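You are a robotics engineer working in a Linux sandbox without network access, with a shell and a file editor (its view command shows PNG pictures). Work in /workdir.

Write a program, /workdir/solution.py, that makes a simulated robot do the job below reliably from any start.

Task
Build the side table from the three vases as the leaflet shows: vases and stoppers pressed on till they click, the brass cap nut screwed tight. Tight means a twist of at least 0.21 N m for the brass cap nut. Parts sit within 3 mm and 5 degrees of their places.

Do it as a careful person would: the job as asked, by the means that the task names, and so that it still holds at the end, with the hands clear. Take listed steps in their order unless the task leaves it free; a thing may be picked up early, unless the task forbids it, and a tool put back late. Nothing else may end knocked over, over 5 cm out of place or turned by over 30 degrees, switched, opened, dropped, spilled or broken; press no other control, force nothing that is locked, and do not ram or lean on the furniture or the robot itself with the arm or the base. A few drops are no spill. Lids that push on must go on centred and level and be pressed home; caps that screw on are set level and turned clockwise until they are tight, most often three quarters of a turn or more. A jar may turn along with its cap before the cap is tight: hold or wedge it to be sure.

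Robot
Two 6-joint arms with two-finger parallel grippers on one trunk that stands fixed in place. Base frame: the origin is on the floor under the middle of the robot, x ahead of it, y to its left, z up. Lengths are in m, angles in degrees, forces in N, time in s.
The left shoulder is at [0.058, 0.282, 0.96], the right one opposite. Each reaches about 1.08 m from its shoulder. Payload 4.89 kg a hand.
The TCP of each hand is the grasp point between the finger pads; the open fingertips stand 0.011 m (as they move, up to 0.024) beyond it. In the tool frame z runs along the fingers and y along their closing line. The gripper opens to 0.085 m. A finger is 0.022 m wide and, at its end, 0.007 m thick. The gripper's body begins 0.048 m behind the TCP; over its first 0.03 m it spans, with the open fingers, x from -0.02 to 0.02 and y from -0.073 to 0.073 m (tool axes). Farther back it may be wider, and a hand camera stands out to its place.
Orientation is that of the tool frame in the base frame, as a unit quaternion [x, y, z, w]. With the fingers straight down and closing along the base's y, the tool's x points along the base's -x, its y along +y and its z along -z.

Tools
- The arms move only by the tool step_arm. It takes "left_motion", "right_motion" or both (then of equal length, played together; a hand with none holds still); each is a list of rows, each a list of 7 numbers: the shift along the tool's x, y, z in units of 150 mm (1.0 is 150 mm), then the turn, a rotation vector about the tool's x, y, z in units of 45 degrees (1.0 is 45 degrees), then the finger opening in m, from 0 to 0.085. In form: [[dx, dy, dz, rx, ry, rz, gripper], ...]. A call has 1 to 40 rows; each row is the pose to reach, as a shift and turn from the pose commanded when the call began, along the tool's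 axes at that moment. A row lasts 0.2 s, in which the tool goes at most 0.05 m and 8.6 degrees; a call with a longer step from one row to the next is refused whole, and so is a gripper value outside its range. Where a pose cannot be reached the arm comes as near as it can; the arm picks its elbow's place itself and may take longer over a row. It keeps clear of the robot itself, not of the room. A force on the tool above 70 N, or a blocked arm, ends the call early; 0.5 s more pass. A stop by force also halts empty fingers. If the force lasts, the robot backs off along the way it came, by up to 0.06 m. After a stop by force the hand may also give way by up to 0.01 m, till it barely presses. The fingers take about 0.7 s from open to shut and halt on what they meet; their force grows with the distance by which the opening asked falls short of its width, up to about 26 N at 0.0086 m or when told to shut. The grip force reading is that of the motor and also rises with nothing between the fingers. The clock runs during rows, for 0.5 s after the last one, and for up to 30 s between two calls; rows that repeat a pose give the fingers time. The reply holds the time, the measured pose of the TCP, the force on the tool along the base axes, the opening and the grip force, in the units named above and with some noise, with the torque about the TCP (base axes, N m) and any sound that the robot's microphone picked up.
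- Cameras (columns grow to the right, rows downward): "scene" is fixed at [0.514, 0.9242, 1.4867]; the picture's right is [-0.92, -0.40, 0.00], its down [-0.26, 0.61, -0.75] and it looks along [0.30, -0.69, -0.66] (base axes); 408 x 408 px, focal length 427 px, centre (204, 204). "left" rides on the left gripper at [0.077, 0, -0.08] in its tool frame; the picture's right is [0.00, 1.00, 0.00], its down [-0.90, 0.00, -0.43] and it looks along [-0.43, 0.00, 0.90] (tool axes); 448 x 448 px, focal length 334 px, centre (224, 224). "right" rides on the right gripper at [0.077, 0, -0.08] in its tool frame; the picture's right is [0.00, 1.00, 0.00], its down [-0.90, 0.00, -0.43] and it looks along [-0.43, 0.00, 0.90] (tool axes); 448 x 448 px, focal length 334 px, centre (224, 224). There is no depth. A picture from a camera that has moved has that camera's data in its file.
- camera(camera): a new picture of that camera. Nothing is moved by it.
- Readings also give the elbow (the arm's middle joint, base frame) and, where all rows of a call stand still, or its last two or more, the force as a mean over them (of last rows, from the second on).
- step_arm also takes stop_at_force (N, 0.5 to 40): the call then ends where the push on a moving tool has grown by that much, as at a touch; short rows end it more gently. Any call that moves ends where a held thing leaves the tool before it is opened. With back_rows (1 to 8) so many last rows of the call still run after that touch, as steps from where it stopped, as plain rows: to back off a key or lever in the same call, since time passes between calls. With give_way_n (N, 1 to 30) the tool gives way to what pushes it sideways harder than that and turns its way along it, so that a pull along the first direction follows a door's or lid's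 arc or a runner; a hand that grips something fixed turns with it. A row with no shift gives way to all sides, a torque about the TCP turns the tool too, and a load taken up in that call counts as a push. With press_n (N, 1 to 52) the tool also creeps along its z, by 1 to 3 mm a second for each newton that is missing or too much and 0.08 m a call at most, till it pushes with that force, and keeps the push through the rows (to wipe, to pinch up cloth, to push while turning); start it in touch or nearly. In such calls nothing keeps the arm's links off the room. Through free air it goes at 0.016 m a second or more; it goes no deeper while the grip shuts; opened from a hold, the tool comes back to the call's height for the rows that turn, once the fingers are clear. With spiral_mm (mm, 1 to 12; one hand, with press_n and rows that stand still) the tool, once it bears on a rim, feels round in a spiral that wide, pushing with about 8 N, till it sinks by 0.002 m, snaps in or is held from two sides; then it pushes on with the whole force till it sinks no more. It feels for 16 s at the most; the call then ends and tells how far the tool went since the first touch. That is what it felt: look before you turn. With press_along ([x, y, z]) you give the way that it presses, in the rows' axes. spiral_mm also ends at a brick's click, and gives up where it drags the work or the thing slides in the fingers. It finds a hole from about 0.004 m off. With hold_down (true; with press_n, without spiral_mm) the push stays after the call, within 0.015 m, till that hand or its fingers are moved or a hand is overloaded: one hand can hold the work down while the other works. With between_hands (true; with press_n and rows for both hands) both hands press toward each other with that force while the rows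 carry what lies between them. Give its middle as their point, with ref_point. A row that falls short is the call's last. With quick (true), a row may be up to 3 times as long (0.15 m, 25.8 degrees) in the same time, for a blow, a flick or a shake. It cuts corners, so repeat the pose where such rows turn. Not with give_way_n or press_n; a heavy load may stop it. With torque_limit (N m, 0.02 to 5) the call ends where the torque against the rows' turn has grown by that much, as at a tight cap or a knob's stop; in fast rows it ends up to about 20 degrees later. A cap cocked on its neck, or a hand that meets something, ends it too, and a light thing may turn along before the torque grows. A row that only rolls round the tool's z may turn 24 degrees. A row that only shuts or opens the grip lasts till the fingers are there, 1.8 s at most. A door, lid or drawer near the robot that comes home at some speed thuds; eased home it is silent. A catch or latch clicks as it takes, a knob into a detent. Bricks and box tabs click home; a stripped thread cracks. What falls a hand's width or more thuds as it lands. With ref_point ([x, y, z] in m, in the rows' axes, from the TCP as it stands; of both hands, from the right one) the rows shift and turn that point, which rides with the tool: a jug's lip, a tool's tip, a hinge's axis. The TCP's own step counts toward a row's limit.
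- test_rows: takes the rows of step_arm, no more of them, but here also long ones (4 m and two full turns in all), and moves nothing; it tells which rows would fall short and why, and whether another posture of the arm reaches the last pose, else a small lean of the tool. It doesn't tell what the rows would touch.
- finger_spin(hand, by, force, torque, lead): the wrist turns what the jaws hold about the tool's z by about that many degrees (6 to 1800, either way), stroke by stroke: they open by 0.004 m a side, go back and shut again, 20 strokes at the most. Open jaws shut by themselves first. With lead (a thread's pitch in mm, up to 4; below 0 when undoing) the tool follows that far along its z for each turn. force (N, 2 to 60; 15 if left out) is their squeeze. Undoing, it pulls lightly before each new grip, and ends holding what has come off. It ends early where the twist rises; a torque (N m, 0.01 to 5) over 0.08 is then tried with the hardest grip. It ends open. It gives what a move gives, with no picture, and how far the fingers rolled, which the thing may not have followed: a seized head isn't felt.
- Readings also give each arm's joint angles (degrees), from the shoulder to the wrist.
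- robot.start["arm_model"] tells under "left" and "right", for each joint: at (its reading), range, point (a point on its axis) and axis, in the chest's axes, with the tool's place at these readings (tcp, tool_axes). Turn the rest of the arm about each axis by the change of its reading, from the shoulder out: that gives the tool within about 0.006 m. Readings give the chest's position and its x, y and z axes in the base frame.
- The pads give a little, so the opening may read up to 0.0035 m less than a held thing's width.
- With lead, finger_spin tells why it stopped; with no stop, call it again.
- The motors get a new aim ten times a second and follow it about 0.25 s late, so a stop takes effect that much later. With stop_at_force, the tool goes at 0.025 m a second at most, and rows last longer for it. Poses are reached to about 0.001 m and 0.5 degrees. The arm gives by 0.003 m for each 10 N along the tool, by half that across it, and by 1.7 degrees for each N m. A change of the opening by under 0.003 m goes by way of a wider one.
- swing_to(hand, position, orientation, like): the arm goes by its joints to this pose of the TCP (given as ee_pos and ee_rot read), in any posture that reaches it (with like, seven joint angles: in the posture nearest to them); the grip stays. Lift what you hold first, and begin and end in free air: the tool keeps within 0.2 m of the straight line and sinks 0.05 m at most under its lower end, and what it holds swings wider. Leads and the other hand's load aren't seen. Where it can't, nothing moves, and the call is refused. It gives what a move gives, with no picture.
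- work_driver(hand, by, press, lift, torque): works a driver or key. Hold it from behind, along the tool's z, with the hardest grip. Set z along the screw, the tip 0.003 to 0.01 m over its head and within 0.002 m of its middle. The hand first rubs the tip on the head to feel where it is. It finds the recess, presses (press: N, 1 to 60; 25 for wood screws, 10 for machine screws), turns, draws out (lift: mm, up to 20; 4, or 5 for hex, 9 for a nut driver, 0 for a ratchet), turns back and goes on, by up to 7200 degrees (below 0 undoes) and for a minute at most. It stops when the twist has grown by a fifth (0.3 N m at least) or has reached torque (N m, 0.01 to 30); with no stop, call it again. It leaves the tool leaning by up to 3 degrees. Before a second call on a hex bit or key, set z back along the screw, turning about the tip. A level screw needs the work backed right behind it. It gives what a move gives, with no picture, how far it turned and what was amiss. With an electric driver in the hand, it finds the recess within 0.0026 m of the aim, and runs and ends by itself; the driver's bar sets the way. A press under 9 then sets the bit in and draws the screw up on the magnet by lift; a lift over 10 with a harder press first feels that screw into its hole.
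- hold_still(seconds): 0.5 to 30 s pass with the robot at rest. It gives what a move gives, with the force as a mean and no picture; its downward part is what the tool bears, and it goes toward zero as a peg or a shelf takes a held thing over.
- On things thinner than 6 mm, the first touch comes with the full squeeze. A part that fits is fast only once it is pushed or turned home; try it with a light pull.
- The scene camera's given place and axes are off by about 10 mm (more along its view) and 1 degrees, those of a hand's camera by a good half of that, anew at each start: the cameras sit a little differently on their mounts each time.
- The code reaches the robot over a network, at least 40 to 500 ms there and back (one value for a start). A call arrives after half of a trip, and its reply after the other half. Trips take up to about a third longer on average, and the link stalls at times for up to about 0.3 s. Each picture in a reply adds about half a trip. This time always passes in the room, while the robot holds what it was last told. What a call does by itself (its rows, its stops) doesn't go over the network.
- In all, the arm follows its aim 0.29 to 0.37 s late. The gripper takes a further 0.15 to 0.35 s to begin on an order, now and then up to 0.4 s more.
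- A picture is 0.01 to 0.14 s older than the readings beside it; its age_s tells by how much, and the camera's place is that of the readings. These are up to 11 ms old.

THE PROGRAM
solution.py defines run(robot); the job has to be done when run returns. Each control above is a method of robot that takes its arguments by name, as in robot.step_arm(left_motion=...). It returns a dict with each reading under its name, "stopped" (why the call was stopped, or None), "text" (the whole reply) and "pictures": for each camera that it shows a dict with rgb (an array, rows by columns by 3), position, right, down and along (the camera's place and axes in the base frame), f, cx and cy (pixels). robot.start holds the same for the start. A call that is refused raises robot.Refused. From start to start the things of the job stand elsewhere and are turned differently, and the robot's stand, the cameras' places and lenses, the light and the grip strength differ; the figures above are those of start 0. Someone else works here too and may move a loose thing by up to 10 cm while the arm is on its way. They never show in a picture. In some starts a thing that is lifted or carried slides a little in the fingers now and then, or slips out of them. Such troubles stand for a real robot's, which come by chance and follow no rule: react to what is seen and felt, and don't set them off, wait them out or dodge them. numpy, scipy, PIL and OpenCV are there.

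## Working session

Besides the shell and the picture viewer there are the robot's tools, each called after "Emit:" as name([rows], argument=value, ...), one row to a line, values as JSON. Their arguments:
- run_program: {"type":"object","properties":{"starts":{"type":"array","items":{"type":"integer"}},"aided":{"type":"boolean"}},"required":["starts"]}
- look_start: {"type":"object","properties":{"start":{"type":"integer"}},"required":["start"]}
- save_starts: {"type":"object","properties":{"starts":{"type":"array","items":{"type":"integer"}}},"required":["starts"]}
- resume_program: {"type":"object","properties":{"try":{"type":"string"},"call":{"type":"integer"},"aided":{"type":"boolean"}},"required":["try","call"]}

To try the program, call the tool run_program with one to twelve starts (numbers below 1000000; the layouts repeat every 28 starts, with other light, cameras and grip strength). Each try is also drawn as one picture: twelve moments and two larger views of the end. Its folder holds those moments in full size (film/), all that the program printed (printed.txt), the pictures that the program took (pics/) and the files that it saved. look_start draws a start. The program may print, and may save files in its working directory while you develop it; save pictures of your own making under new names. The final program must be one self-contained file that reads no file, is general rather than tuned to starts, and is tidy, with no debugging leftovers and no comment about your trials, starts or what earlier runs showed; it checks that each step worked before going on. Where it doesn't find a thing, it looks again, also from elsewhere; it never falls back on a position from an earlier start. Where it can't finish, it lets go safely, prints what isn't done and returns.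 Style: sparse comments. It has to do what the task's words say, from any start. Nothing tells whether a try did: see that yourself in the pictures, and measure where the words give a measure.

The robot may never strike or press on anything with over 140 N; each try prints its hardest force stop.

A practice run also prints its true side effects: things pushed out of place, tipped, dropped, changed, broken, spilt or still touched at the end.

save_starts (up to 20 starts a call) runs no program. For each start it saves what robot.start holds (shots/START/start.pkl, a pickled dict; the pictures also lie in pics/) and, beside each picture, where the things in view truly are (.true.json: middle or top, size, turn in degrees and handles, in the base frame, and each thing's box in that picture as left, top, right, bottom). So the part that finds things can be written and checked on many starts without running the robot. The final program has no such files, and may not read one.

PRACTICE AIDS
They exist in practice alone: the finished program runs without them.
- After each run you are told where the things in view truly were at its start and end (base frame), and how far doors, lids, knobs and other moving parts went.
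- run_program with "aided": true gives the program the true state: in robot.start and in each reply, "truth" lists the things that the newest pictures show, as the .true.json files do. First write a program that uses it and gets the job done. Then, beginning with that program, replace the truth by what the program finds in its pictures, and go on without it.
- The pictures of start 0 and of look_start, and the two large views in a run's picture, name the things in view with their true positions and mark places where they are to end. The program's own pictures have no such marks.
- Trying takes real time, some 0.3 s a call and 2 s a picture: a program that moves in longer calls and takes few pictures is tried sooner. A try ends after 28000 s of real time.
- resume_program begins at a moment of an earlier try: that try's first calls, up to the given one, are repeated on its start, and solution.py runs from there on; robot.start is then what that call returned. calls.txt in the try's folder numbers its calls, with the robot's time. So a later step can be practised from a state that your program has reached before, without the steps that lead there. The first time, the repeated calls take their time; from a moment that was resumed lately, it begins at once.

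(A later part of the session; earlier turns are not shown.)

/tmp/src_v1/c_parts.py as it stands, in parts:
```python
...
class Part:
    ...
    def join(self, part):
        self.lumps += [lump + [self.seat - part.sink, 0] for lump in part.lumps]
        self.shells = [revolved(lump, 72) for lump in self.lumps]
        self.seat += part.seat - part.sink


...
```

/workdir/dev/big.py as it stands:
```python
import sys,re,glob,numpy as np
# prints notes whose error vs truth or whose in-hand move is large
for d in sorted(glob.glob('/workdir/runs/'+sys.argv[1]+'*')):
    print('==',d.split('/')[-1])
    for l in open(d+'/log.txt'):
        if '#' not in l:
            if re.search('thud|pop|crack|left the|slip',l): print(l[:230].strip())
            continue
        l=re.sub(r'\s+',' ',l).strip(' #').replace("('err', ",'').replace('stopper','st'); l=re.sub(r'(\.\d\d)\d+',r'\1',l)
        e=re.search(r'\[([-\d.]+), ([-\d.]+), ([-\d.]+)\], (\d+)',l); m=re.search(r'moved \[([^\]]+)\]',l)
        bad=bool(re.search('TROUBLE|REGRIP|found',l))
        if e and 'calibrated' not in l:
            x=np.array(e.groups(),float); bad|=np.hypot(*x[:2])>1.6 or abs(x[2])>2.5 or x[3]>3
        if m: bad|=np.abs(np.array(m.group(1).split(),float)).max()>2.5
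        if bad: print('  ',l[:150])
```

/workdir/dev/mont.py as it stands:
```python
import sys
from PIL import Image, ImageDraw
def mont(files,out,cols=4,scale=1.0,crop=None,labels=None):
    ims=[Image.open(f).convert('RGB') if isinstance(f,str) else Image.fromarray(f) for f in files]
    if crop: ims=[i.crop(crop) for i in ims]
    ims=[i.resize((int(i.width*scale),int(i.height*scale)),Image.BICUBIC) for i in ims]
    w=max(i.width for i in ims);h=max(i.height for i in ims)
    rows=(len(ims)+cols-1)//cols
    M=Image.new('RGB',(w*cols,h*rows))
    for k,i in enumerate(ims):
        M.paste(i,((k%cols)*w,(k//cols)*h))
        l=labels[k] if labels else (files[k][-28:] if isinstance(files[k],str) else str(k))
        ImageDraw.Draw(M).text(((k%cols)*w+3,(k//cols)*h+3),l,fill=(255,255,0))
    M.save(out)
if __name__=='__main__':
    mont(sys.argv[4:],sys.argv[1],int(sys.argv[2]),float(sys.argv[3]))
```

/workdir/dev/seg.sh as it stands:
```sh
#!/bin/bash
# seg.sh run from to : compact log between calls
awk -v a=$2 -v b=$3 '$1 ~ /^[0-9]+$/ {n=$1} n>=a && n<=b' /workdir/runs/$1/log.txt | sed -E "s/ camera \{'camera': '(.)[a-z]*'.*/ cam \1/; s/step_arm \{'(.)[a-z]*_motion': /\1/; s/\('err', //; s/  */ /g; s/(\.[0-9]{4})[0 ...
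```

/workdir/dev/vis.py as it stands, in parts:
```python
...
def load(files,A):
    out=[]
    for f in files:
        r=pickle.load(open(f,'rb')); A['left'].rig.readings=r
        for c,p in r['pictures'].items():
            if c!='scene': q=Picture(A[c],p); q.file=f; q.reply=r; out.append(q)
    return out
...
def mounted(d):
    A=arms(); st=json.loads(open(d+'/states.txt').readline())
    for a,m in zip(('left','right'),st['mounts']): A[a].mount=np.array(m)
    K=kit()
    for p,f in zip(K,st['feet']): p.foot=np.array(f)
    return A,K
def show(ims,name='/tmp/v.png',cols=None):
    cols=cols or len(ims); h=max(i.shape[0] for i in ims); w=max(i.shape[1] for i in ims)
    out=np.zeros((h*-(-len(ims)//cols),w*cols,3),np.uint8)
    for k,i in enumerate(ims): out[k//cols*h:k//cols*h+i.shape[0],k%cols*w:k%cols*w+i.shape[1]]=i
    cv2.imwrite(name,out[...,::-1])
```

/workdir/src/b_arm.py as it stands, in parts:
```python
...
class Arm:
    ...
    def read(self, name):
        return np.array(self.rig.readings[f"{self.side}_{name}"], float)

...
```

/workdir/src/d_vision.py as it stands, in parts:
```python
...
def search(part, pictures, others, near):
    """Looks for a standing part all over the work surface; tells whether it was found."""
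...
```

Emit:
run_program(starts=[0,17,18,19,20,21,22,23,24,25,26,27], aided=true)

```text
start 0: the program ran to its end; ended at 766 s after 364 calls; force stops 0; side effects: none; picture: runs/026_start0/film.png
truly, at the start (base frame, m): round table base middle [0.822, 0.285, 0.763], turned -102.0 degrees; oak table top middle [0.75, 0.55, 0.796], turned -90.0 degrees; white vase middle [0.882, 0.056, 0.806], turned -89.0 degrees; white stopper middle [0.64, 0.049, 0.762], turned -59.0 degrees; teal vase middle [0.853, -0.084, 0.799], turned 159.0 degrees; teal stopper middle [0.732, -0.081, 0.762], turned 115.0 degrees; yellow vase middle [0.751, 0.089, 0.792], turned -8.0 degrees; yellow stopper middle [0.644, -0.047, 0.764], turned 60.0 degrees; brass cap nut middle [0.658, 0.134, 0.748], turned -55.0 degrees
truly, at the end (base frame, m): round table base middle [0.822, 0.286, 0.763], turned -102.0 degrees; oak table top middle [0.823, 0.286, 1.163], turned -100.0 degrees; white vase middle [0.822, 0.286, 0.834], turned -74.0 degrees; white stopper middle [0.822, 0.286, 0.908], turned -37.0 degrees; teal vase middle [0.822, 0.286, 0.971], turned -177.0 degrees; teal stopper middle [0.822, 0.286, 1.037], turned 143.0 degrees; yellow vase middle [0.822, 0.286, 1.094], turned 7.0 degrees; yellow stopper middle [0.822, 0.286, 1.155], turned 88.0 degrees; brass cap nut middle [0.822, 0.286, 1.178], turned -77.0 degrees
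The cap nut holds a twist of 0.25 N m.
The side table is built.

start 17: the program ran to its end; ended at 749 s after 343 calls; force stops 0; side effects: none; picture: runs/026_start17/film.png
truly, at the start (base frame, m): round table base middle [0.777, 0.187, 0.763], turned -83.0 degrees; oak table top middle [0.75, 0.45, 0.796], turned -90.0 degrees; white vase middle [0.927, -0.024, 0.806], turned -68.0 degrees; white stopper middle [0.741, -0.113, 0.762], turned -78.0 degrees; teal vase middle [0.853, -0.178, 0.799], turned 174.0 degrees; teal stopper middle [0.746, -0.212, 0.762], turned -82.0 degrees; yellow vase middle [0.785, -0.007, 0.792], turned -84.0 degrees; yellow stopper middle [0.648, -0.082, 0.764], turned 44.0 degrees; brass cap nut middle [0.648, -0.203, 0.748], turned 38.0 degrees
truly, at the end (base frame, m): round table base middle [0.777, 0.187, 0.763], turned -83.0 degrees; oak table top middle [0.777, 0.187, 1.163], turned -108.0 degrees; white vase middle [0.777, 0.187, 0.834], turned -53.0 degrees; white stopper middle [0.777, 0.187, 0.908], turned -85.0 degrees; teal vase middle [0.777, 0.187, 0.971], turned -165.0 degrees; teal stopper middle [0.777, 0.187, 1.037], turned -60.0 degrees; yellow vase middle [0.777, 0.187, 1.094], turned -71.0 degrees; yellow stopper middle [0.777, 0.187, 1.155], turned 67.0 degrees; brass cap nut middle [0.777, 0.187, 1.178], turned 31.0 degrees
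The cap nut holds a twist of 0.31 N m.
The side table is built.

start 18: the program ran to its end; ended at 882 s after 418 calls; force stops 0; side effects: none; picture: runs/026_start18/film.png
truly, at the start (base frame, m): round table base middle [0.891, 0.197, 0.763], turned -91.0 degrees; oak table top middle [0.85, 0.45, 0.796], turned -90.0 degrees; white vase middle [1.017, -0.027, 0.806], turned -71.0 degrees; white stopper middle [0.733, 0.007, 0.762], turned 78.0 degrees; teal vase middle [0.915, -0.211, 0.799], turned -72.0 degrees; teal stopper middle [0.815, -0.096, 0.762], turned -164.0 degrees; yellow vase middle [0.854, 0.007, 0.792], turned -20.0 degrees; yellow stopper middle [0.776, -0.208, 0.764], turned 166.0 degrees; brass cap nut middle [0.699, -0.224, 0.748], turned 30.0 degrees; leaflet middle [1.102, 0.317, 0.887], turned -89.0 degrees
truly, at the end (base frame, m): round table base middle [0.891, 0.196, 0.763], turned -92.0 degrees; oak table top middle [0.892, 0.197, 1.163], turned -107.0 degrees; white vase middle [0.891, 0.196, 0.834], turned -57.0 degrees; white stopper middle [0.891, 0.196, 0.908], turned 85.0 degrees; teal vase middle [0.891, 0.196, 0.971], turned -48.0 degrees; teal stopper middle [0.891, 0.196, 1.037], turned -149.0 degrees; yellow vase middle [0.891, 0.196, 1.094], turned -8.0 degrees; yellow stopper middle [0.891, 0.196, 1.155], turned -168.0 degrees; brass cap nut middle [0.891, 0.196, 1.178], turned 19.0 degrees
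white stopper: it is not where it was
The cap nut holds a twist of 0.29 N m.
The side table is built.

start 19: the program ran to its end; ended at 854 s after 338 calls; force stops 0; side effects: none; picture: runs/026_start19/film.png
truly, at the start (base frame, m): round table base middle [0.824, 0.237, 0.763], turned -85.0 degrees; oak table top middle [0.75, 0.5, 0.796], turned -90.0 degrees; white vase middle [0.915, 0.029, 0.806], turned -75.0 degrees; white stopper middle [0.641, 0.023, 0.762], turned -93.0 degrees; teal vase middle [0.907, -0.126, 0.799], turned 177.0 degrees; teal stopper middle [0.716, -0.126, 0.762], turned -59.0 degrees; yellow vase middle [0.756, 0.044, 0.792], turned -60.0 degrees; yellow stopper middle [0.636, -0.131, 0.764], turned -165.0 degrees; brass cap nut middle [0.629, 0.221, 0.748], turned -83.0 degrees; leaflet middle [1.026, 0.439, 0.887], turned -92.0 degrees
truly, at the end (base frame, m): round table base middle [0.824, 0.236, 0.763], turned -84.0 degrees; oak table top middle [0.824, 0.237, 1.163], turned -103.0 degrees; white vase middle [0.824, 0.236, 0.834], turned -59.0 degrees; white stopper middle [0.824, 0.236, 0.908], turned -74.0 degrees; teal vase middle [0.824, 0.236, 0.971], turned -166.0 degrees; teal stopper middle [0.824, 0.236, 1.037], turned -27.0 degrees; yellow vase middle [0.824, 0.236, 1.094], turned -44.0 degrees; yellow stopper middle [0.824, 0.236, 1.155], turned -133.0 degrees; brass cap nut middle [0.824, 0.236, 1.178], turned -117.0 degrees
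The cap nut holds a twist of 0.32 N m.
The side table is built.

start 20: the program ran to its end; ended at 923 s after 461 calls; force stops 0; side effects: none; picture: runs/026_start20/film.png
truly, at the start (base frame, m): round table base middle [0.738, 0.186, 0.763], turned -80.0 degrees; oak table top middle [0.75, 0.45, 0.796], turned -90.0 degrees; white vase middle [0.985, -0.021, 0.806], turned -92.0 degrees; white stopper middle [0.854, -0.02, 0.762], turned 42.0 degrees; teal vase middle [0.824, -0.168, 0.799], turned -65.0 degrees; teal stopper middle [0.685, -0.186, 0.762], turned 108.0 degrees; yellow vase middle [0.723, -0.011, 0.792], turned -84.0 degrees; yellow stopper middle [0.622, 0.002, 0.764], turned -24.0 degrees; brass cap nut middle [0.602, -0.12, 0.748], turned 10.0 degrees
truly, at the end (base frame, m): round table base middle [0.738, 0.186, 0.763], turned -81.0 degrees; oak table top middle [0.738, 0.186, 1.163], turned -109.0 degrees; white vase middle [0.738, 0.186, 0.834], turned -75.0 degrees; white stopper middle [0.738, 0.186, 0.908], turned 57.0 degrees; teal vase middle [0.738, 0.186, 0.971], turned -43.0 degrees; teal stopper middle [0.738, 0.186, 1.037], turned 133.0 degrees; yellow vase middle [0.738, 0.186, 1.094], turned -66.0 degrees; yellow stopper middle [0.738, 0.186, 1.155], turned -11.0 degrees; brass cap nut middle [0.738, 0.186, 1.178], turned 0.0 degrees
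The cap nut holds a twist of 0.24 N m.
The side table is built.

start 21: the program ran to its end; ended at 325 s after 142 calls; force stops 0; side effects: none; picture: runs/026_start21/film.png
truly, at the start (base frame, m): round table base middle [0.823, 0.123, 0.763], turned -90.0 degrees; oak table top middle [0.75, 0.4, 0.796], turned -90.0 degrees; white vase middle [0.899, -0.091, 0.806], turned -85.0 degrees; white stopper middle [0.639, -0.236, 0.762], turned 76.0 degrees; teal vase middle [0.919, -0.227, 0.799], turned -77.0 degrees; teal stopper middle [0.715, -0.126, 0.762], turned -133.0 degrees; yellow vase middle [0.648, 0.027, 0.792], turned -96.0 degrees; yellow stopper middle [0.724, -0.208, 0.764], turned -83.0 degrees; brass cap nut middle [0.618, -0.065, 0.748], turned -26.0 degrees
truly, at the end (base frame, m): round table base middle [0.823, 0.122, 0.763], turned -90.0 degrees; oak table top middle [0.75, 0.4, 0.796], turned -90.0 degrees; white vase middle [0.823, 0.122, 0.834], turned -73.0 degrees; white stopper middle [0.677, -0.234, 0.765], turned 81.0 degrees; teal vase middle [0.919, -0.227, 0.799], turned -77.0 degrees; yellow vase middle [0.648, 0.027, 0.792], turned -96.0 degrees; yellow stopper middle [0.724, -0.208, 0.764], turned -83.0 degrees; brass cap nut middle [0.618, -0.065, 0.748], turned -26.0 degrees
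white stopper: it slipped out of the fingers
white stopper: the white stopper is nowhere to be seen standing
white stopper: the white stopper is nowhere to be seen standing
white stopper: the white stopper is nowhere to be seen standing
white stopper: the white stopper is nowhere to be seen standing
Stopped: gave up on the white stopper. Not fitted: white stopper, teal vase, teal stopper, yellow vase, yellow stopper, oak top, cap nut.

start 22: the program ran to its end; ended at 877 s after 401 calls; force stops 0; side effects: none; picture: runs/026_start22/film.png
truly, at the start (base frame, m): round table base middle [0.742, 0.225, 0.763], turned -84.0 degrees; oak table top middle [0.75, 0.5, 0.796], turned -90.0 degrees; white vase middle [0.967, 0.065, 0.806], turned -114.0 degrees; white stopper middle [0.723, -0.072, 0.762], turned -87.0 degrees; teal vase middle [0.924, -0.118, 0.799], turned 93.0 degrees; teal stopper middle [0.798, -0.114, 0.762], turned -93.0 degrees; yellow vase middle [0.738, 0.034, 0.792], turned 156.0 degrees; yellow stopper middle [0.672, -0.158, 0.764], turned 142.0 degrees; brass cap nut middle [0.621, 0.041, 0.748], turned 6.0 degrees; leaflet middle [0.99, 0.386, 0.887], turned -100.0 degrees
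truly, at the end (base frame, m): round table base middle [0.742, 0.225, 0.763], turned -84.0 degrees; oak table top middle [0.741, 0.226, 1.163], turned -106.0 degrees; white vase middle [0.742, 0.225, 0.834], turned -100.0 degrees; white stopper middle [0.742, 0.225, 0.908], turned -70.0 degrees; teal vase middle [0.742, 0.225, 0.971], turned 118.0 degrees; teal stopper middle [0.742, 0.225, 1.037], turned -75.0 degrees; yellow vase middle [0.742, 0.226, 1.094], turned 171.0 degrees; yellow stopper middle [0.742, 0.226, 1.155], turned 171.0 degrees; brass cap nut middle [0.742, 0.226, 1.178], turned -12.0 degrees
teal stopper: it does not go on
The cap nut holds a twist of 0.25 N m.
The side table is built.

start 23: the program ran to its end; ended at 1237 s after 722 calls; force stops 0; side effects: none; picture: runs/026_start23/film.png
truly, at the start (base frame, m): round table base middle [0.75, 0.135, 0.763], turned -96.0 degrees; oak table top middle [0.75, 0.4, 0.796], turned -90.0 degrees; white vase middle [0.908, -0.069, 0.806], turned -72.0 degrees; white stopper middle [0.64, -0.156, 0.762], turned -120.0 degrees; teal vase middle [0.905, -0.227, 0.799], turned 112.0 degrees; teal stopper middle [0.636, -0.25, 0.762], turned -82.0 degrees; yellow vase middle [0.752, -0.051, 0.792], turned -78.0 degrees; yellow stopper middle [0.736, -0.263, 0.764], turned 67.0 degrees; brass cap nut middle [0.639, -0.045, 0.748], turned -27.0 degrees; leaflet middle [0.984, 0.246, 0.887], turned -87.0 degrees
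truly, at the end (base frame, m): round table base middle [0.75, 0.135, 0.763], turned -98.0 degrees; oak table top middle [0.75, 0.134, 1.163], turned -115.0 degrees; yellow stopper middle [0.75, 0.135, 1.155], turned 89.0 degrees; brass cap nut middle [0.75, 0.135, 1.178], turned -56.0 degrees
The cap nut holds a twist of 0.31 N m.
The side table is built.

start 24: the program ran to its end; ended at 1900 s after 1170 calls; force stops 0; side effects: none; picture: runs/026_start24/film.png
truly, at the start (base frame, m): round table base middle [0.783, 0.233, 0.763], turned -97.0 degrees; oak table top middle [0.75, 0.5, 0.796], turned -90.0 degrees; white vase middle [0.887, 0.032, 0.806], turned -77.0 degrees; white stopper middle [0.743, -0.067, 0.762], turned -82.0 degrees; teal vase middle [0.914, -0.117, 0.799], turned -164.0 degrees; teal stopper middle [0.629, 0.034, 0.762], turned -88.0 degrees; yellow vase middle [0.723, 0.045, 0.792], turned -80.0 degrees; yellow stopper middle [0.684, -0.166, 0.764], turned -109.0 degrees; brass cap nut middle [0.663, -0.066, 0.748], turned 125.0 degrees
truly, at the end (base frame, m): round table base middle [0.782, 0.233, 0.763], turned -102.0 degrees; oak table top middle [0.783, 0.234, 1.163], turned -111.0 degrees; white vase middle [0.782, 0.233, 0.834], turned -69.0 degrees; yellow vase middle [0.783, 0.234, 1.094], turned -69.0 degrees; yellow stopper middle [0.783, 0.234, 1.155], turned -84.0 degrees; brass cap nut middle [0.783, 0.234, 1.178], turned 85.0 degrees
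cap nut: it is not where it was
The cap nut holds a twist of 0.26 N m.
The side table is built.

start 25: the program ran to its end; ended at 838 s after 369 calls; force stops 0; side effects: none; picture: runs/026_start25/film.png
truly, at the start (base frame, m): round table base middle [0.752, 0.197, 0.763], turned -86.0 degrees; oak table top middle [0.75, 0.5, 0.796], turned -90.0 degrees; white vase middle [0.961, 0.058, 0.806], turned 125.0 degrees; white stopper middle [0.805, 0.01, 0.762], turned -56.0 degrees; teal vase middle [0.921, -0.12, 0.799], turned 23.0 degrees; teal stopper middle [0.67, -0.075, 0.762], turned 171.0 degrees; yellow vase middle [0.703, -0.185, 0.792], turned 173.0 degrees; yellow stopper middle [0.719, 0.044, 0.764], turned -9.0 degrees; brass cap nut middle [0.603, -0.116, 0.748], turned -134.0 degrees; leaflet middle [0.994, 0.389, 0.887], turned -85.0 degrees
truly, at the end (base frame, m): round table base middle [0.752, 0.197, 0.763], turned -86.0 degrees; oak table top middle [0.752, 0.196, 1.163], turned -108.0 degrees; white vase middle [0.752, 0.197, 0.834], turned 137.0 degrees; yellow stopper middle [0.752, 0.197, 1.155], turned -1.0 degrees; brass cap nut middle [0.752, 0.197, 1.178], turned -145.0 degrees
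teal vase: it is not where it was
The cap nut holds a twist of 0.33 N m.
The side table is built.

start 26: the program ran to its end; ended at 820 s after 389 calls; force stops 0; side effects: none; picture: runs/026_start26/film.png
truly, at the start (base frame, m): round table base middle [0.77, 0.129, 0.763], turned -84.0 degrees; oak table top middle [0.75, 0.4, 0.796], turned -90.0 degrees; white vase middle [0.943, -0.087, 0.806], turned -106.0 degrees; white stopper middle [0.625, -0.093, 0.762], turned -94.0 degrees; teal vase middle [0.895, -0.239, 0.799], turned -55.0 degrees; teal stopper middle [0.75, -0.216, 0.762], turned -145.0 degrees; yellow vase middle [0.755, -0.1, 0.792], turned -93.0 degrees; yellow stopper middle [0.625, -0.18, 0.764], turned -90.0 degrees; brass cap nut middle [0.656, -0.267, 0.748], turned -117.0 degrees; leaflet middle [0.973, 0.26, 0.887], turned -90.0 degrees
truly, at the end (base frame, m): round table base middle [0.77, 0.13, 0.763], turned -85.0 degrees; oak table top middle [0.77, 0.13, 1.163], turned -112.0 degrees; white vase middle [0.77, 0.13, 0.834], turned -90.0 degrees; teal vase middle [0.77, 0.13, 0.971], turned -33.0 degrees; teal stopper middle [0.77, 0.129, 1.037], turned -122.0 degrees; yellow vase middle [0.77, 0.129, 1.094], turned -72.0 degrees; yellow stopper middle [0.77, 0.129, 1.155], turned -65.0 degrees; brass cap nut middle [0.77, 0.129, 1.178], turned -123.0 degrees
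teal vase: it is not where it was
The cap nut holds a twist of 0.29 N m.
The side table is built.

start 27: the program ran to its end; ended at 778 s after 367 calls; force stops 0; side effects: none; picture: runs/026_start27/film.png
truly, at the start (base frame, m): round table base middle [0.753, 0.21, 0.763], turned -95.0 degrees; oak table top middle [0.75, 0.5, 0.796], turned -90.0 degrees; white vase middle [0.861, 0.0, 0.806], turned -89.0 degrees; white stopper middle [0.746, -0.074, 0.762], turned -93.0 degrees; teal vase middle [0.991, -0.148, 0.799], turned -130.0 degrees; teal stopper middle [0.861, -0.125, 0.762], turned -23.0 degrees; yellow vase middle [0.697, 0.023, 0.792], turned 84.0 degrees; yellow stopper middle [0.592, 0.012, 0.764], turned -99.0 degrees; brass cap nut middle [0.652, -0.168, 0.748], turned -140.0 degrees; leaflet middle [0.99, 0.427, 0.887], turned -81.0 degrees
truly, at the end (base frame, m): round table base middle [0.753, 0.21, 0.763], turned -95.0 degrees; oak table top middle [0.753, 0.21, 1.163], turned -107.0 degrees; white vase middle [0.753, 0.21, 0.834], turned -69.0 degrees; white stopper middle [0.753, 0.21, 0.908], turned -95.0 degrees; teal vase middle [0.753, 0.21, 0.971], turned -104.0 degrees; teal stopper middle [0.753, 0.21, 1.037], turned -2.0 degrees; yellow vase middle [0.753, 0.21, 1.094], turned 100.0 degrees; yellow stopper middle [0.753, 0.21, 1.155], turned -83.0 degrees; brass cap nut middle [0.753, 0.21, 1.178], turned -150.0 degrees
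The cap nut holds a twist of 0.30 N m.
The side table is built.
```

```bash
cd /workdir; python3 dev/big.py 026 | grep -v "twist\|stroke" | cut -c1-170
```

```text
== 026_start0
   hold oak top 0.91 moved [ 0.36 0.39 -0.36] tilt [ 5.28 -0.27 ] [0.6, 0.4, -1.0], 5, -90.0)
   spot cap nut 0.82 [2.0, -0.6, -0.0], 0, -55.0)
   spot cap nut 0.82 [2.0, -0.5, -0.0], 0, -55.0)
   hold cap nut 0.86 moved [-0.86 0.50 0.35] tilt [-0.15 0.15] [1.7, -0.3, -0.5], 0, -60.0)
   tower 0.78 [1.3, 1.5, 0.0], 0, -102.0) [0.82 0.28 1.16]
   hold cap nut 0.81 moved [-0.16 -0.23 -0.15] tilt [ 0.17 -0.33] [2.1, -0.2, -0.0], 0, -61.0)
== 026_start17
   hold oak top 0.89 moved [ 0.33 0.67 -0.24] tilt [ 5.56 -0.43] [0.9, 0.7, -0.4], 6, -90.0)
== 026_start18
   review teal st 0.89 [-1.0, -1.5, 0.5], 0, -164.0)
   spot white st 0.03 [-38.7, -53.9, 0.5], 0, 74.0)
   TROUBLE it is not where it was
   review white st 0.05 [-38.2, -62.9, 0.5], 0, 74.0)
   found white st [-0.5, -1.4, 0.5], 0, 74.0)
   review teal st 0.84 [-1.2, -1.5, 0.5], 0, -164.0)
   hold white st 0.78 moved [-0.30 -0.84 2.04 ] tilt [-0.18 0.58] [0.2, 0.5, 3.0], 1, 85.0)
   lowered white st 0.00 [0.4, 0.1, 2.7], 0, 85.0)
   pressed snap 0.00 [0.4, 0.1, 2.6], 0, 85.0)
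   review teal st 0.91 [-1.1, -1.4, 0.5], 0, -164.0)
   REGRIP snap
   hold oak top 0.91 moved [ 0.50 0.59 -0.82] tilt [ 5.61 -0.00] [-0.4, -0.6, -0.6], 6, -90.0)
== 026_start19
   hold white vase 0.72 moved [-0.53 -3.91 -2.14] tilt [-0.14 2.49] [0.4, 0.6, 1.8], 3, -60.0)
   hold white st 0.79 moved [-0.42 0.93 -7.08] tilt [ 1.29 -0.61] [0.5, 1.0, 1.5], 0, -75.0)
   hold teal vase 0.71 moved [ 1.52 2.01 -0.02] tilt [-1.40 -0.68] [1.1, 1.6, 0.5], 1, -166.0)
   spot yellow st 0.9 [1.5, 0.8, 0.5], 0, -165.0)
   spot yellow st 0.93 [1.5, 0.9, 0.5], 0, -165.0)
   hold yellow st 0.81 moved [ 1.36 0.00 -3.04] tilt [-1.18 0.70 ] [0.8, 0.7, -2.2], 0, -134.0)
   hold oak top 0.9 moved [ 3.43 0.85 -1.79] tilt [ 5.31 -0.15] [0.1, -0.3, -0.9], 5, -90.0)
   spot cap nut 0.9 [2.0, -0.2, 0.0], 0, -83.0)
   pull -7.6 [0.5, -1.8, 0.1], 0, -166.0)
== 026_start20
   review teal vase 0.8 [1.4, -1.1, -0.3], 0, -65.0)
   pressed snap 0.00 [1.2, 1.2, 0.1], 0, -42.0)
   hold oak top 0.88 moved [0.41 0.08 0.38] tilt [ 5.43 -0.33] [0.7, 0.6, 0.5], 6, -90.0)
== 026_start21
75 184.2 step_arm {'right_motion': 5} [0.6342, -0.2395, 0.7987] F [0.3, 0.1, -0.4] T [0.02, 0.0, -0.02] w 0.0 stopped in row 5 (right hand): the held thing left the tool;
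   TROUBLE it slipped out of the fingers
   review white st 0.07 [-33.5, 5.0, -2.5], 47, 81.0)
   TROUBLE the white st is nowhere to be seen standing
   review white st 0.08 [-32.8, 3.2, -2.5], 47, 81.0)
   TROUBLE the white st is nowhere to be seen standing
   review white st 0.08 [-33.4, 1.6, -2.5], 47, 81.0)
   TROUBLE the white st is nowhere to be seen standing
   review white st 0.07 [-33.5, 2.9, -2.5], 47, 81.0)
   TROUBLE the white st is nowhere to be seen standing
== 026_start22
   review teal vase 0.82 [-1.4, -0.9, -0.3], 0, 93.0)
   TROUBLE it does not go on
   hold oak top 0.92 moved [ 0.22 0.33 -0.84] tilt [ 5.50 -0.10] [0.2, -0.3, -0.4], 5, -90.0)
== 026_start23
   hold yellow st 0.92 moved [-1.12 0.75 -5.00] tilt [-1.33 0.72] [-0.1, 0.2, -0.4], 2, 92.0)
   hold oak top 0.9 moved [ 0.32 0.65 -0.18] tilt [ 5.41 -0.17] [1.1, -0.2, -0.0], 6, -90.0)
   pull -5.9 [0.4, -1.3, -2.9], 0, -115.0)
== 026_start24
   hold oak top 0.83 moved [ 0.85 0.80 -0.96] tilt [ 5.26 -0.05] [0.5, 0.8, -1.0], 5, -91.0)
   spot cap nut 0.0 [11.1, -88.6, 0.1], 0, 127.0)
   TROUBLE it is not where it was
   review cap nut 0.01 [16.0, -91.2, 0.0], 0, 127.0)
   found cap nut [-0.0, 0.7, 0.0], 0, 127.0)
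   spot cap nut 0.75 [1.1, 1.2, 0.1], 0, 127.0)
   hold cap nut 0.82 moved [-0.02 0.42 0.16] tilt [ 0.02 -0.36] [1.6, 0.2, -0.6], 1, 125.0)
   pull -2.5 [1.3, 1.2, -0.7], 0, 59.0)
== 026_start25
   spot teal vase 0.02 [70.9, 7.0, -0.2], 0, 23.0)
   TROUBLE it is not where it was
   review teal vase 0.02 [72.9, 8.0, -0.2], 0, 23.0)
   found teal vase [0.1, 0.2, -0.2], 0, 23.0)
   hold oak top 0.83 moved [0.63 0.15 0.05] tilt [ 5.40 -0.41] [-0.6, 0.8, -0.1], 5, -90.0)
== 026_start26
   hold white st 0.79 moved [ 0.07 0.46 -4.38] tilt [ 0.11 -0.35 ] [-0.2, 0.3, -0.6], 0, -74.0)
   spot teal vase 0.04 [-32.9, -34.3, -0.2], 0, -57.0)
   TROUBLE it is not where it was
   review teal vase 0.1 [-35.1, -34.2, -0.2], 0, -57.0)
   found teal vase [0.5, 0.2, -0.2], 0, -57.0)
   hold oak top 0.87 moved [ 0.71 0.53 -0.16] tilt [ 5.48 -0.21] [0.7, 0.1, 0.0], 6, -90.0)
== 026_start27
   hold white vase 0.79 moved [-1.16 -2.75 0.12 ] tilt [-0.10 2.09] [-0.0, 0.0, 1.4], 2, -69.0)
   hold teal st 0.93 moved [-0.46 -0.50 -3.33] tilt [-2.87 -3.57 ] [-0.9, -0.3, -0.3], 5, -2.0)
   hold teal st 0.88 moved [-0.26 0.47 2.58] tilt [ 0.58 -1.41] [-0.7, -0.4, 2.9], 1, -2.0)
   hold yellow st 0.85 moved [-0.10 -0.23 -7.44] tilt [-3.11 2.01] [0.2, -0.1, -2.9], 2, -83.0)
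   hold oak top 0.86 moved [ 0.39 0.49 -0.14] tilt [ 5.16 -0.21] [-0.1, 0.8, 0.2], 5, -90.0)
```

```bash
cd /workdir; for s in 0 17 18 19 20 22 23 24 25 26 27; do echo "== $s: $(grep -c '# twist' runs/026_start$s/log.txt) twists, $(grep -c '# stroke' runs/026_start$s/log.txt) strokes: $(grep '# twist' runs/026_start$s/log.txt | tail -14 | awk '{printf "%.2f ", $3}')"; done
```

```text
== 0: 9 twists, 14 strokes: 0.17 0.19 0.18 0.25 0.26 0.25 0.26 0.28 0.25 
== 17: 3 twists, 14 strokes: 0.22 0.25 0.31 
== 18: 7 twists, 21 strokes: 0.21 0.25 0.26 0.28 0.29 0.29 0.29 
== 19: 2 twists, 14 strokes: 0.26 0.32 
== 20: 37 twists, 13 strokes: 0.25 0.22 0.22 0.21 0.14 0.17 0.20 0.24 0.23 0.21 0.24 0.25 0.25 0.24 
== 22: 9 twists, 13 strokes: 0.19 0.15 0.18 0.20 0.25 0.25 0.27 0.27 0.25 
== 23: 124 twists, 15 strokes: 0.27 0.25 0.24 0.25 0.22 0.22 0.19 0.20 0.16 0.15 0.15 0.14 0.08 0.31 
== 24: 262 twists, 18 strokes: 0.17 0.21 0.23 0.25 0.24 0.20 0.16 0.18 0.24 0.26 0.26 0.26 0.27 0.26 
== 25: 10 twists, 13 strokes: 0.17 0.16 0.20 0.23 0.20 0.23 0.19 0.27 0.27 0.33 
== 26: 15 twists, 14 strokes: 0.09 0.10 0.14 0.14 0.13 0.17 0.18 0.19 0.19 0.22 0.22 0.25 0.23 0.29 
== 27: 9 twists, 13 strokes: 0.19 0.16 0.23 0.20 0.25 0.22 0.28 0.26 0.30 
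```

```bash
cd /workdir; n=$(grep -n '# twist' runs/026_start24/log.txt | head -1 | cut -d: -f1); sed -n "$((n-14)),$((n+50))p" runs/026_start24/log.txt | sed -E "s/step_arm \{'(.)[a-z]*_motion': /\1/; s/\('err', //; s/  */ /g; s/(\.[0-9]{4})[0-9]+/\1/g" | grep -v hold_still | cut -c1-200; grep -E '# (twist|stroke)' runs/026_start24/log.txt | awk '{if ($2=="stroke") printf "\nSTROKE %s\n",$3; else printf "%.2f ", $3}'
```

```text
337 768.8 l2} [0.7816, 0.2377, 1.199] F [0.3, 0.4, -0.9] T [0.01, 0.0, -0.04] w 0.0457 
338 774.1 l22} [0.7804, 0.2289, 1.2021] F [-0.2, 0.2, 1.3] T [0.01, -0.02, 0.0] w 0.0457 
339 775.4 l2} [0.7804, 0.2291, 1.2] F [0.0, 0.6, 0.3] T [0.01, 0.02, 0.0] w 0.0457 
340 777.0 l2} [0.7803, 0.2289, 1.2002] F [0.3, 0.0, 2.4] T [0.01, -0.02, 0.03] w 0.0315 
341 782.1 l21, 'torque_limit': 0.2} [0.7825, 0.2377, 1.1998] F [0.5, 0.1, 3.7] T [0.0, -0.06, 0.01] w 0.0315 
 # stroke 2.7434e-05 [-0.3, -0.2, -1.0], 0, 158.0)
342 783.8 l2} [0.7826, 0.2377, 1.1986] F [0.7, -0.3, -0.4] T [-0.01, -0.02, -0.01] w 0.0456 
343 789.0 l22} [0.781, 0.2285, 1.2018] F [-0.8, -0.3, 0.0] T [-0.03, -0.02, -0.04] w 0.0456 
344 790.3 l2} [0.7811, 0.2289, 1.1989] F [-0.3, -0.4, -0.6] T [0.04, 0.0, 0.0] w 0.0456 
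345 792.2 l2} [0.781, 0.2289, 1.199] F [0.8, -0.1, -0.3] T [-0.03, -0.01, 0.01] w 0.032 
346 795.0 l21, 'torque_limit': 0.2} [0.778, 0.231, 1.1989] F [-0.3, 0.8, -0.4] T [-0.01, 0.02, -0.16] w 0.0316 stopped in row 9 (left hand): the torque grew by the amount asked; the commanded pose is 
347 796.3 l2} [0.778, 0.2318, 1.199] F [-0.1, 0.0, 0.2] T [0.07, 0.01, 0.22] w 0.0316 
 # twist 0.1823 [-0.5, -0.3, -1.1], 0, 117.0)
350 800.2 l2} [0.7779, 0.2322, 1.199] F [-0.3, -0.5, -0.2] T [0.05, -0.03, 0.26] w 0.0316 
 # twist 0.1913 [-0.7, -0.2, -1.1], 0, 114.0)
353 804.0 l2} [0.7783, 0.2319, 1.199] F [-0.9, 0.5, -0.6] T [0.03, -0.02, 0.28] w 0.0316 
 # twist 0.2352 [-0.3, -0.6, -1.1], 0, 113.0)
356 808.0 l2} [0.7775, 0.2316, 1.1989] F [0.3, 0.1, -0.8] T [-0.02, -0.02, 0.28] w 0.0316 
 # twist 0.2231 [-0.9, 0.1, -1.2], 0, 113.0)
359 811.9 l2} [0.7776, 0.232, 1.199] F [-0.8, 1.1, 0.6] T [0.09, -0.04, 0.3] w 0.0316 
 # twist 0.2453 [-0.9, 0.3, -1.1], 0, 113.0)
362 815.8 l2} [0.7772, 0.233, 1.1989] F [0.3, -0.3, 0.9] T [-0.01, -0.02, 0.28] w 0.0316 
 # twist 0.1713 [-1.2, 0.1, -1.2], 0, 112.0)
365 819.6 l2} [0.7773, 0.233, 1.1989] F [0.0, -1.0, 0.8] T [-0.09, 0.01, 0.25] w 0.0316 
 # twist 0.2183 [-1.2, 0.0, -1.2], 0, 112.0)
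368 823.5 l2} [0.7772, 0.233, 1.1988] F [0.2, 0.6, 0.5] T [-0.04, 0.0, 0.24] w 0.0316 
 # twist 0.1989 [-1.2, 0.0, -1.3], 0, 112.0)
371 827.4 l2} [0.7773, 0.2332, 1.1988] F [0.4, -0.5, 0.4] T [0.06, 0.0, 0.24] w 0.0316 
 # twist 0.1633 [-1.2, 0.1, -1.3], 0, 112.0)
374 831.3 l2} [0.7773, 0.2334, 1.1987] F [-0.8, 1.3, 0.4] T [0.01, -0.03, 0.19] w 0.0316 
 # twist 0.1670 [-1.1, -0.0, -1.4], 0, 111.0)
377 835.2 l2} [0.7773, 0.2335, 1.1987] F [0.1, 1.1, 0.2] T [-0.01, 0.0, 0.14] w 0.0316 
 # twist 0.1350 [-1.2, 0.1, -1.4], 0, 111.0)
380 839.1 l2} [0.7773, 0.2334, 1.1987] F [-0.1, -0.5, -0.2] T [-0.03, -0.01, 0.22] w 0.0316 
 # twist 0.1545 [-1.2, -0.1, -1.4], 0, 111.0)
383 843.0 l2} [0.7774, 0.2335, 1.1987] F [-0.2, 0.7, 0.6] T [-0.04, -0.02, 0.24] w 0.0316 
 # twist 0.1995 [-1.1, -0.2, -1.4], 0, 111.0)
386 846.9 l2} [0.7778, 0.234, 1.1988] F [-1.0, -1.0, -0.2] T [-0.07, 0.03, 0.22] w 0.0311 

STROKE 0.006678652777157832

STROKE 0.006166609830582208

STROKE 0.0056527062778389545

STROKE 0.005144697242323788

STROKE 0.004633122772221714

STROKE 0.004123634513195334

STROKE 0.003608671629776544

STROKE 0.003095036014134722

STROKE 0.0025845941228665025

STROKE 0.002072118611225261

STROKE 0.0015608751439589444

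STROKE 0.0010524760037411373

STROKE 0.0005404330571655129

STROKE 2.7434898419924727e-05
0.18 0.19 0.24 0.22 0.25 0.17 0.22 0.20 0.16 0.17 0.14 0.15 0.20 0.22 0.21 0.22 0.23 0.21 0.22 0.18 0.23 0.17 0.15 0.16 0.12 0.11 0.10 -0.09 0.24 0.22 0.21 0.14 0.18 0.18 0.14 0.16 0.18 0.20 0.20 0.21 0.24 0.23 0.18 0.20 0.20 0.18 0.20 0.17 0.17 0.17 0.12 0.14 0.08 
STROKE -0.00048633389973158864
0.18 0.13 0.11 0.10 0.10 0.24 0.17 0.15 0.18 0.12 0.17 0.18 0.22 0.22 0.21 0.18 0.26 0.22 0.22 0.22 0.17 0.18 0.15 0.12 0.11 0.16 0.08 0.25 0.19 0.19 0.18 0.12 0.13 0.18 0.22 0.17 0.23 0.27 0.24 0.25 0.20 0.21 0.20 0.15 0.15 0.15 0.13 0.11 0.09 0.24 0.17 0.21 0.21 0.17 0.14 0.15 0.22 0.22 0.23 0.23 0.24 0.27 0.26 0.23 0.25 0.20 0.21 0.22 0.19 
STROKE -0.0010126802549727983
0.22 0.24 0.22 0.18 0.18 0.13 0.15 0.14 0.09 0.24 0.26 0.22 0.21 0.17 0.15 0.15 0.17 0.19 0.21 0.25 0.24 0.27 0.22 0.22 0.20 0.19 0.21 0.16 0.18 0.15 0.14 0.06 0.25 0.23 0.19 0.20 0.20 0.12 0.15 0.17 0.22 0.27 0.23 0.20 0.23 0.24 0.23 0.19 0.18 0.16 0.14 0.08 0.23 0.21 0.19 0.18 0.19 0.14 0.18 0.21 0.22 0.24 0.24 0.23 0.27 0.20 0.20 
STROKE -0.0015401274056614338
0.22 0.23 0.22 0.25 0.24 0.21 0.20 0.24 0.23 0.21 0.14 0.13 0.12 0.08 0.28 0.23 0.21 0.19 0.20 0.13 0.06 0.24 0.24 0.13 0.20 0.20 0.18 0.13 0.12 0.11 0.11 0.09 0.27 0.20 0.20 0.15 0.16 0.16 0.23 0.24 0.23 0.24 0.22 0.21 0.23 0.22 0.22 0.22 0.21 0.12 0.12 0.11 0.09 0.26 0.25 0.19 0.23 0.20 0.13 0.17 0.21 0.23 0.25 0.24 
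STROKE -0.0020646353456007104
0.20 0.16 0.18 0.24 0.26 0.26 0.26 0.27 0.26 
```

```bash
cd /workdir; python3 - <<'E'
import pickle,glob
for s in (0,20,22,23,24,25,26):
    fs=sorted(glob.glob(f'runs/026_start{s}/shot*.pkl'),key=lambda f:int(f.split('shot')[1][:-4]))
    print('==',s)
    for f in fs[-3:]:
        r=pickle.load(open(f,'rb'))
        print(f[-10:],[(t['name'].replace('stopper','st').replace('round table ','').replace('oak table ',''),t['yaw']) for t in r.get('truth',[])])
E
```

```text
== 0
hot246.pkl [('base', -102.0), ('top', -100.0), ('white vase', -74.0), ('white st', -37.0), ('teal vase', -177.0), ('teal st', 143.0), ('yellow vase', 8.0), ('yellow st', 88.0), ('brass cap nut', -61.0), ('leaflet', -90.0)]
hot247.pkl [('base', -102.0), ('top', -100.0), ('white vase', -74.0), ('white st', -37.0), ('teal vase', -177.0), ('teal st', 143.0), ('yellow vase', 8.0), ('yellow st', 88.0), ('brass cap nut', -61.0), ('leaflet', -90.0)]
hot363.pkl [('base', -102.0), ('top', -100.0), ('white vase', -74.0), ('white st', -37.0), ('teal vase', -177.0), ('teal st', 143.0), ('yellow vase', 7.0), ('yellow st', 88.0), ('brass cap nut', -77.0)]
== 20
hot259.pkl [('base', -80.0), ('top', -108.0), ('white vase', -75.0), ('white st', 58.0), ('teal vase', -42.0), ('teal st', 134.0), ('yellow vase', -66.0), ('yellow st', -11.0), ('brass cap nut', 21.0), ('leaflet', -92.0)]
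hot260.pkl [('base', -80.0), ('top', -108.0), ('white vase', -75.0), ('white st', 58.0), ('teal vase', -42.0), ('teal st', 134.0), ('yellow vase', -66.0), ('yellow st', -11.0), ('brass cap nut', 21.0), ('leaflet', -92.0)]
hot460.pkl [('base', -81.0), ('top', -109.0), ('white vase', -75.0), ('white st', 57.0), ('teal vase', -43.0), ('teal st', 133.0), ('yellow vase', -66.0), ('yellow st', -11.0), ('brass cap nut', 0.0)]
== 22
hot282.pkl [('base', -84.0), ('top', -105.0), ('white vase', -100.0), ('white st', -70.0), ('teal vase', 118.0), ('teal st', -75.0), ('yellow vase', 171.0), ('yellow st', 171.0), ('brass cap nut', 4.0)]
hot283.pkl [('base', -84.0), ('top', -105.0), ('white vase', -100.0), ('white st', -70.0), ('teal vase', 118.0), ('teal st', -75.0), ('yellow vase', 171.0), ('yellow st', 171.0), ('brass cap nut', 4.0)]
hot400.pkl [('base', -84.0), ('top', -106.0), ('white vase', -100.0), ('white st', -70.0), ('teal vase', 118.0), ('teal st', -75.0), ('yellow vase', 171.0), ('yellow st', 171.0), ('brass cap nut', -12.0)]
== 23
hot250.pkl [('base', -96.0), ('top', -112.0), ('white vase', -56.0), ('white st', -96.0), ('teal vase', 135.0), ('teal st', -53.0), ('yellow vase', -66.0), ('yellow st', 92.0), ('brass cap nut', -27.0)]
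hot251.pkl [('base', -96.0), ('top', -112.0), ('white vase', -56.0), ('white st', -96.0), ('teal vase', 135.0), ('teal st', -53.0), ('yellow vase', -66.0), ('yellow st', 92.0), ('brass cap nut', -27.0)]
hot721.pkl [('base', -98.0), ('top', -115.0), ('white vase', -58.0), ('white st', -99.0), ('teal vase', 132.0), ('teal st', -55.0), ('yellow vase', -68.0), ('yellow st', 89.0), ('brass cap nut', -56.0)]
== 24
hot261.pkl [('base', -97.0), ('top', -104.0), ('white vase', -64.0), ('white st', -66.0), ('teal vase', -141.0), ('teal st', -82.0), ('yellow vase', -64.0), ('yellow st', -79.0), ('brass cap nut', 125.0)]
hot262.pkl [('base', -97.0), ('top', -104.0), ('white vase', -64.0), ('white st', -66.0), ('teal vase', -141.0), ('teal st', -82.0), ('yellow vase', -64.0), ('yellow st', -79.0), ('brass cap nut', 125.0)]
ot1169.pkl [('base', -102.0), ('top', -111.0), ('white vase', -69.0), ('white st', -71.0), ('teal vase', -146.0), ('teal st', -87.0), ('yellow vase', -69.0), ('yellow st', -84.0), ('brass cap nut', 85.0)]
== 25
hot247.pkl [('base', -86.0), ('top', -107.0), ('white vase', 138.0), ('white st', -44.0), ('teal vase', 46.0), ('teal st', -167.0), ('yellow vase', -159.0), ('yellow st', -1.0), ('brass cap nut', -127.0)]
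hot248.pkl [('base', -86.0), ('top', -107.0), ('white vase', 138.0), ('white st', -44.0), ('teal vase', 46.0), ('teal st', -167.0), ('yellow vase', -159.0), ('yellow st', -1.0), ('brass cap nut', -127.0)]
hot368.pkl [('base', -86.0), ('top', -108.0), ('white vase', 137.0), ('white st', -44.0), ('teal vase', 46.0), ('teal st', -167.0), ('yellow vase', -159.0), ('yellow st', -1.0), ('brass cap nut', -145.0)]
== 26
hot253.pkl [('base', -85.0), ('top', -112.0), ('white vase', -89.0), ('white st', -74.0), ('teal vase', -33.0), ('teal st', -122.0), ('yellow vase', -72.0), ('yellow st', -65.0), ('brass cap nut', -107.0), ('leaflet', -90.0)]
hot254.pkl [('base', -85.0), ('top', -112.0), ('white vase', -89.0), ('white st', -74.0), ('teal vase', -33.0), ('teal st', -122.0), ('yellow vase', -72.0), ('yellow st', -65.0), ('brass cap nut', -107.0), ('leaflet', -90.0)]
hot388.pkl [('base', -85.0), ('top', -112.0), ('white vase', -90.0), ('white st', -74.0), ('teal vase', -33.0), ('teal st', -122.0), ('yellow vase', -72.0), ('yellow st', -65.0), ('brass cap nut', -123.0)]
```

```bash
cd /workdir; cat > dev/tw.py <<'E'
import re,sys,glob
for d in sorted(glob.glob('/workdir/runs/'+sys.argv[1]+'*')):
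    out=[];on=False;last=None
    for l in open(d+'/log.txt'):
        if '# pull' in l: on=True
        if not on: continue
        if 'torque grew' in l: out.append('|STOP')
        m=re.search(r'# twist ([-\d.e]+).*, ([-\d.]+)\)',l)
        if m:
            y=int(float(m.group(2)))
            out.append(('[%d]'%y if y!=last else '')+'%d'%round(100*float(m.group(1)))); last=y
    print(d[-7:],' '.join(out)[:int(sys.argv[2]) if len(sys.argv)>2 else 1500])
E
python3 dev/tw.py 026; for s in 0 17 18 19 20 22 23 24 25 26 27; do python3 - <<E
import pickle,glob
fs=sorted(glob.glob('runs/026_start$s/shot*.pkl'),key=lambda f:int(f.split('shot')[1][:-4]))
r=pickle.load(open(fs[-2],'rb')); print($s, r['left_gripper_force'], r['left_grip_width'], end=' | ')
E
done
```

```text
_start0 |STOP [-68]17 [-70]19 [-71]18 [-73]25 [-74]26 [-76]25 26 [-77]28 25
start17 |STOP [39]22 [36]25 |STOP [31]31
start18 |STOP [28]21 [25]25 [24]26 [23]28 [21]29 [20]29 [18]29
start19 |STOP [-116]26 [-117]32
start20 |STOP [9]23 [8]21 [7]24 27 24 [6]22 20 21 24 [5]23 19 12 14 16 12 13 11 6 |STOP -13 [4]19 26 [3]26 25 25 22 [2]22 21 14 17 20 [1]24 23 21 24 [0]25 25 24
start21 
start22 |STOP [-3]19 [-5]15 [-6]18 [-8]20 [-9]25 [-10]25 [-11]27 [-12]27 25
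start23 |STOP [-32]-11 13 [-34]13 [-35]16 [-36]21 [-37]19 [-38]22 [-40]22 23 [-41]23 22 21 18 [-42]19 13 13 14 19 20 [-43]23 22 27 21 20 [-44]20 23 18 20 16 [-45]18 14 12 10 11 8 |STOP [-44]-16 [-45]25 21 20 20 [-46]18 19 17 12 14 16 [-47]24 23 25 26 19 [-48]22 18 23 19 20 16 [-49]16 13 12 13 10 13 7 |STOP [-48]-15 [-49]24 22 22 [-50]22 18 18 20 13 16 22 21 [-51]25 23 26 24 23 [-52]19 22 |STOP 26 24 24 [-53]24 21 23 19 21 20 15 14 13 11 5 |STOP -13 15 [-54]26 26 23 23 21 [-55]21 21 18 13 18 21 27 25 24 [-56]25 22 22 19 20 16 15 15 14 8 |STOP [-57]31
start24 |STOP [117]18 [114]19 [113]24 22 25 [112]17 22 20 16 [111]17 14 15 20 22 21 [110]22 23 21 22 18 [109]23 17 15 16 12 [108]11 10 |STOP [109]-9 [108]24 22 21 14 [107]18 18 14 16 18 20 20 [106]21 24 23 18 [105]20 20 18 20 17 17 [104]17 12 14 8 |STOP 18 13 11 10 10 |STOP 24 17 [103]15 18 12 17 18 22 22 [102]21 18 26 22 22 22 [101]17 18 15 12 11 16 8 |STOP 25 [100]19 19 18 12 13 18 22 17 23 [99]27 24 25 20 20 20 [98]15 15 15 13 11 9 |STOP 24 17 21 21 17 14 [97]15 22 22 23 23 24 27 [96]26 23 25 20 21 22 19 |STOP [95]22 24 22 18 18 13 15 14 9 |STOP 24 [94]26 22 21 17 15 15 17 19 21 25 [93]24 27 22 22 20 19 21 16 18 15 14 6 |STOP [92]25 23 19 20 20 12 15 17 22 27 [91]23 20 23 24 23 19 18 16 14 8 |STOP 23 [90]21 19 18 19 14 18 21 22 24 24 23 27 20 [89]20 |STOP 22 23 22 25 24 21 20 24 23 [88]21 14 13 12 8 |STOP 28 23 21 19 20 13 6 |STOP 24 24 13 [87]20 20 18 13 12 11 11 9 |STOP 27 20 20 15 16 16 23 24 23 [86]24 22 21 23 22 22 22 21 12 12 11 9 |STOP 26 25 [85]19 23 20 13 17 21 23 25 24 |STOP 20 16 18 24 26 26 26 [84]27 26
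start25 |STOP [-134]17 [-136]16 [-138]20 [-139]23 [-140]20 23 [-141]19 [-142]27 [-143]27 [-145]33
start26 |STOP [-109]2 9 [-110]10 [-111]14 [-112]14 [-113]13 [-114]17 [-115]18 [-116]19 [-117]19 [-118]22 [-119]22 [-121]25 [-122]23 [-124]29
start27 |STOP [-139]19 [-141]16 [-142]23 [-144]20 [-145]25 [-146]22 [-147]28 [-148]26 [-150]30
0 26.1 0.032 | 17 33.4 0.0315 | 18 33.4 0.0317 | 19 41.2 0.0315 | 20 24.7 0.0319 | 22 22.8 0.0315 | 23 22.6 0.0316 | 24 22.5 0.0316 | 25 39.7 0.0318 | 26 29.0 0.032 | 27 33.6 0.0315 | 
```

```bash
cd /workdir
dev/seg.sh 026_start21 68 84; python3 - <<'E'
exec(open('/workdir/dev/vis.py').read())
ims=[]
for d,lo in (('runs/026_start21',76),('runs/024_start10',97)):
    A,K=mounted(d)
    fs=[f for f in sorted(glob.glob(d+'/shot*.pkl')) if int(f[-7:-4])>=lo][:3]
    for q in load(fs,A): ims.append((q.rgb*255).astype(np.uint8)); print(q.file,[(t['name'],t['centre'],t['tilt'],t['yaw']) for t in q.reply['truth'] if t['tilt']>10])
print(q.reply['truth'][0])
show(ims,cols=3)
E
```

```text
68 174.4 r6, saf: 5} [0.6352, -0.2375, 0.8139] F [0.1, 0.3, -1.3] w 0.0854 
69 174.4 cam r
 # spot white stopper 0.95 [-0.0, -0.4, 0.7], 0, 76.0)
70 177.5 r6, saf: 5} [0.6324, -0.2378, 0.7688] F [0.5, -1.2, -0.5] w 0.0854 
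71 177.5 cam r
 # spot white stopper 0.95 [0.0, -0.1, 0.5], 0, 76.0)
72 178.9 r2, saf: 5} [0.6339, -0.2388, 0.7693] F [1.1, 0.5, -0.5] w 0.0854 
73 178.9 cam r
 # spot white stopper 0.88 [-0.1, 0.0, 0.4], 0, 76.0)
74 181.7 r2} [0.6338, -0.2388, 0.7695] F [-0.2, -0.5, -0.2] w 0.0572 
75 184.2 r5} [0.6342, -0.2395, 0.7987] F [0.3, 0.1, -0.4] w 0.0 stopped in row 5 : the held thing left the tool; the commanded pose is now the 
 # TROUBLE it slipped out of the fingers
76 186.4 r2} [0.6342, -0.2395, 0.7987] F [0.1, 1.1, -0.1] w 0.0848 
77 188.0 r4} [0.634, -0.2388, 0.844] F [0.3, -1.3, 0.3] w 0.0848 
78 190.5 r7} [0.5266, -0.317, 1.0249] F [-0.9, 0.2, -0.5] w 0.0848 
79 190.5 cam r
 # review white stopper 0.07 [-33.5, 5.0, -2.5], 47, 81.0)
80 192.0 r2} [0.5264, -0.3153, 1.0237] F [0.3, -0.6, 0.5] w 0.0848 
81 192.0 cam r
82 195.8 r14} [0.5493, -0.1641, 1.0307] F [1.1, 0.0, -0.3] w 0.0848 
83 195.8 cam r
84 199.6 r13} [0.524, -0.5009, 1.0086] F [-0.1, 0.1, 0.6] w 0.0848 
runs/026_start21/shot079.pkl [('white stopper', [0.677, -0.234, 0.765], 47, 81.0)]
runs/026_start21/shot081.pkl [('white stopper', [0.677, -0.234, 0.765], 47, 81.0)]
runs/026_start21/shot083.pkl [('white stopper', [0.677, -0.234, 0.765], 47, 81.0)]
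runs/024_start10/shot097.pkl [('teal vase', [0.969, -0.281, 0.789], 78, 20.0)]
runs/024_start10/shot099.pkl [('teal vase', [0.969, -0.281, 0.789], 78, 20.0)]
runs/024_start10/shot101.pkl [('teal vase', [0.969, -0.281, 0.789], 78, 20.0)]
{'name': 'round table base', 'centre': [0.755, 0.122, 0.763], 'size': [0.21, 0.21, 0.046], 'yaw': -76.0, 'tilt': 0, 'foot_top_z': [0.74, 0.786]}
```

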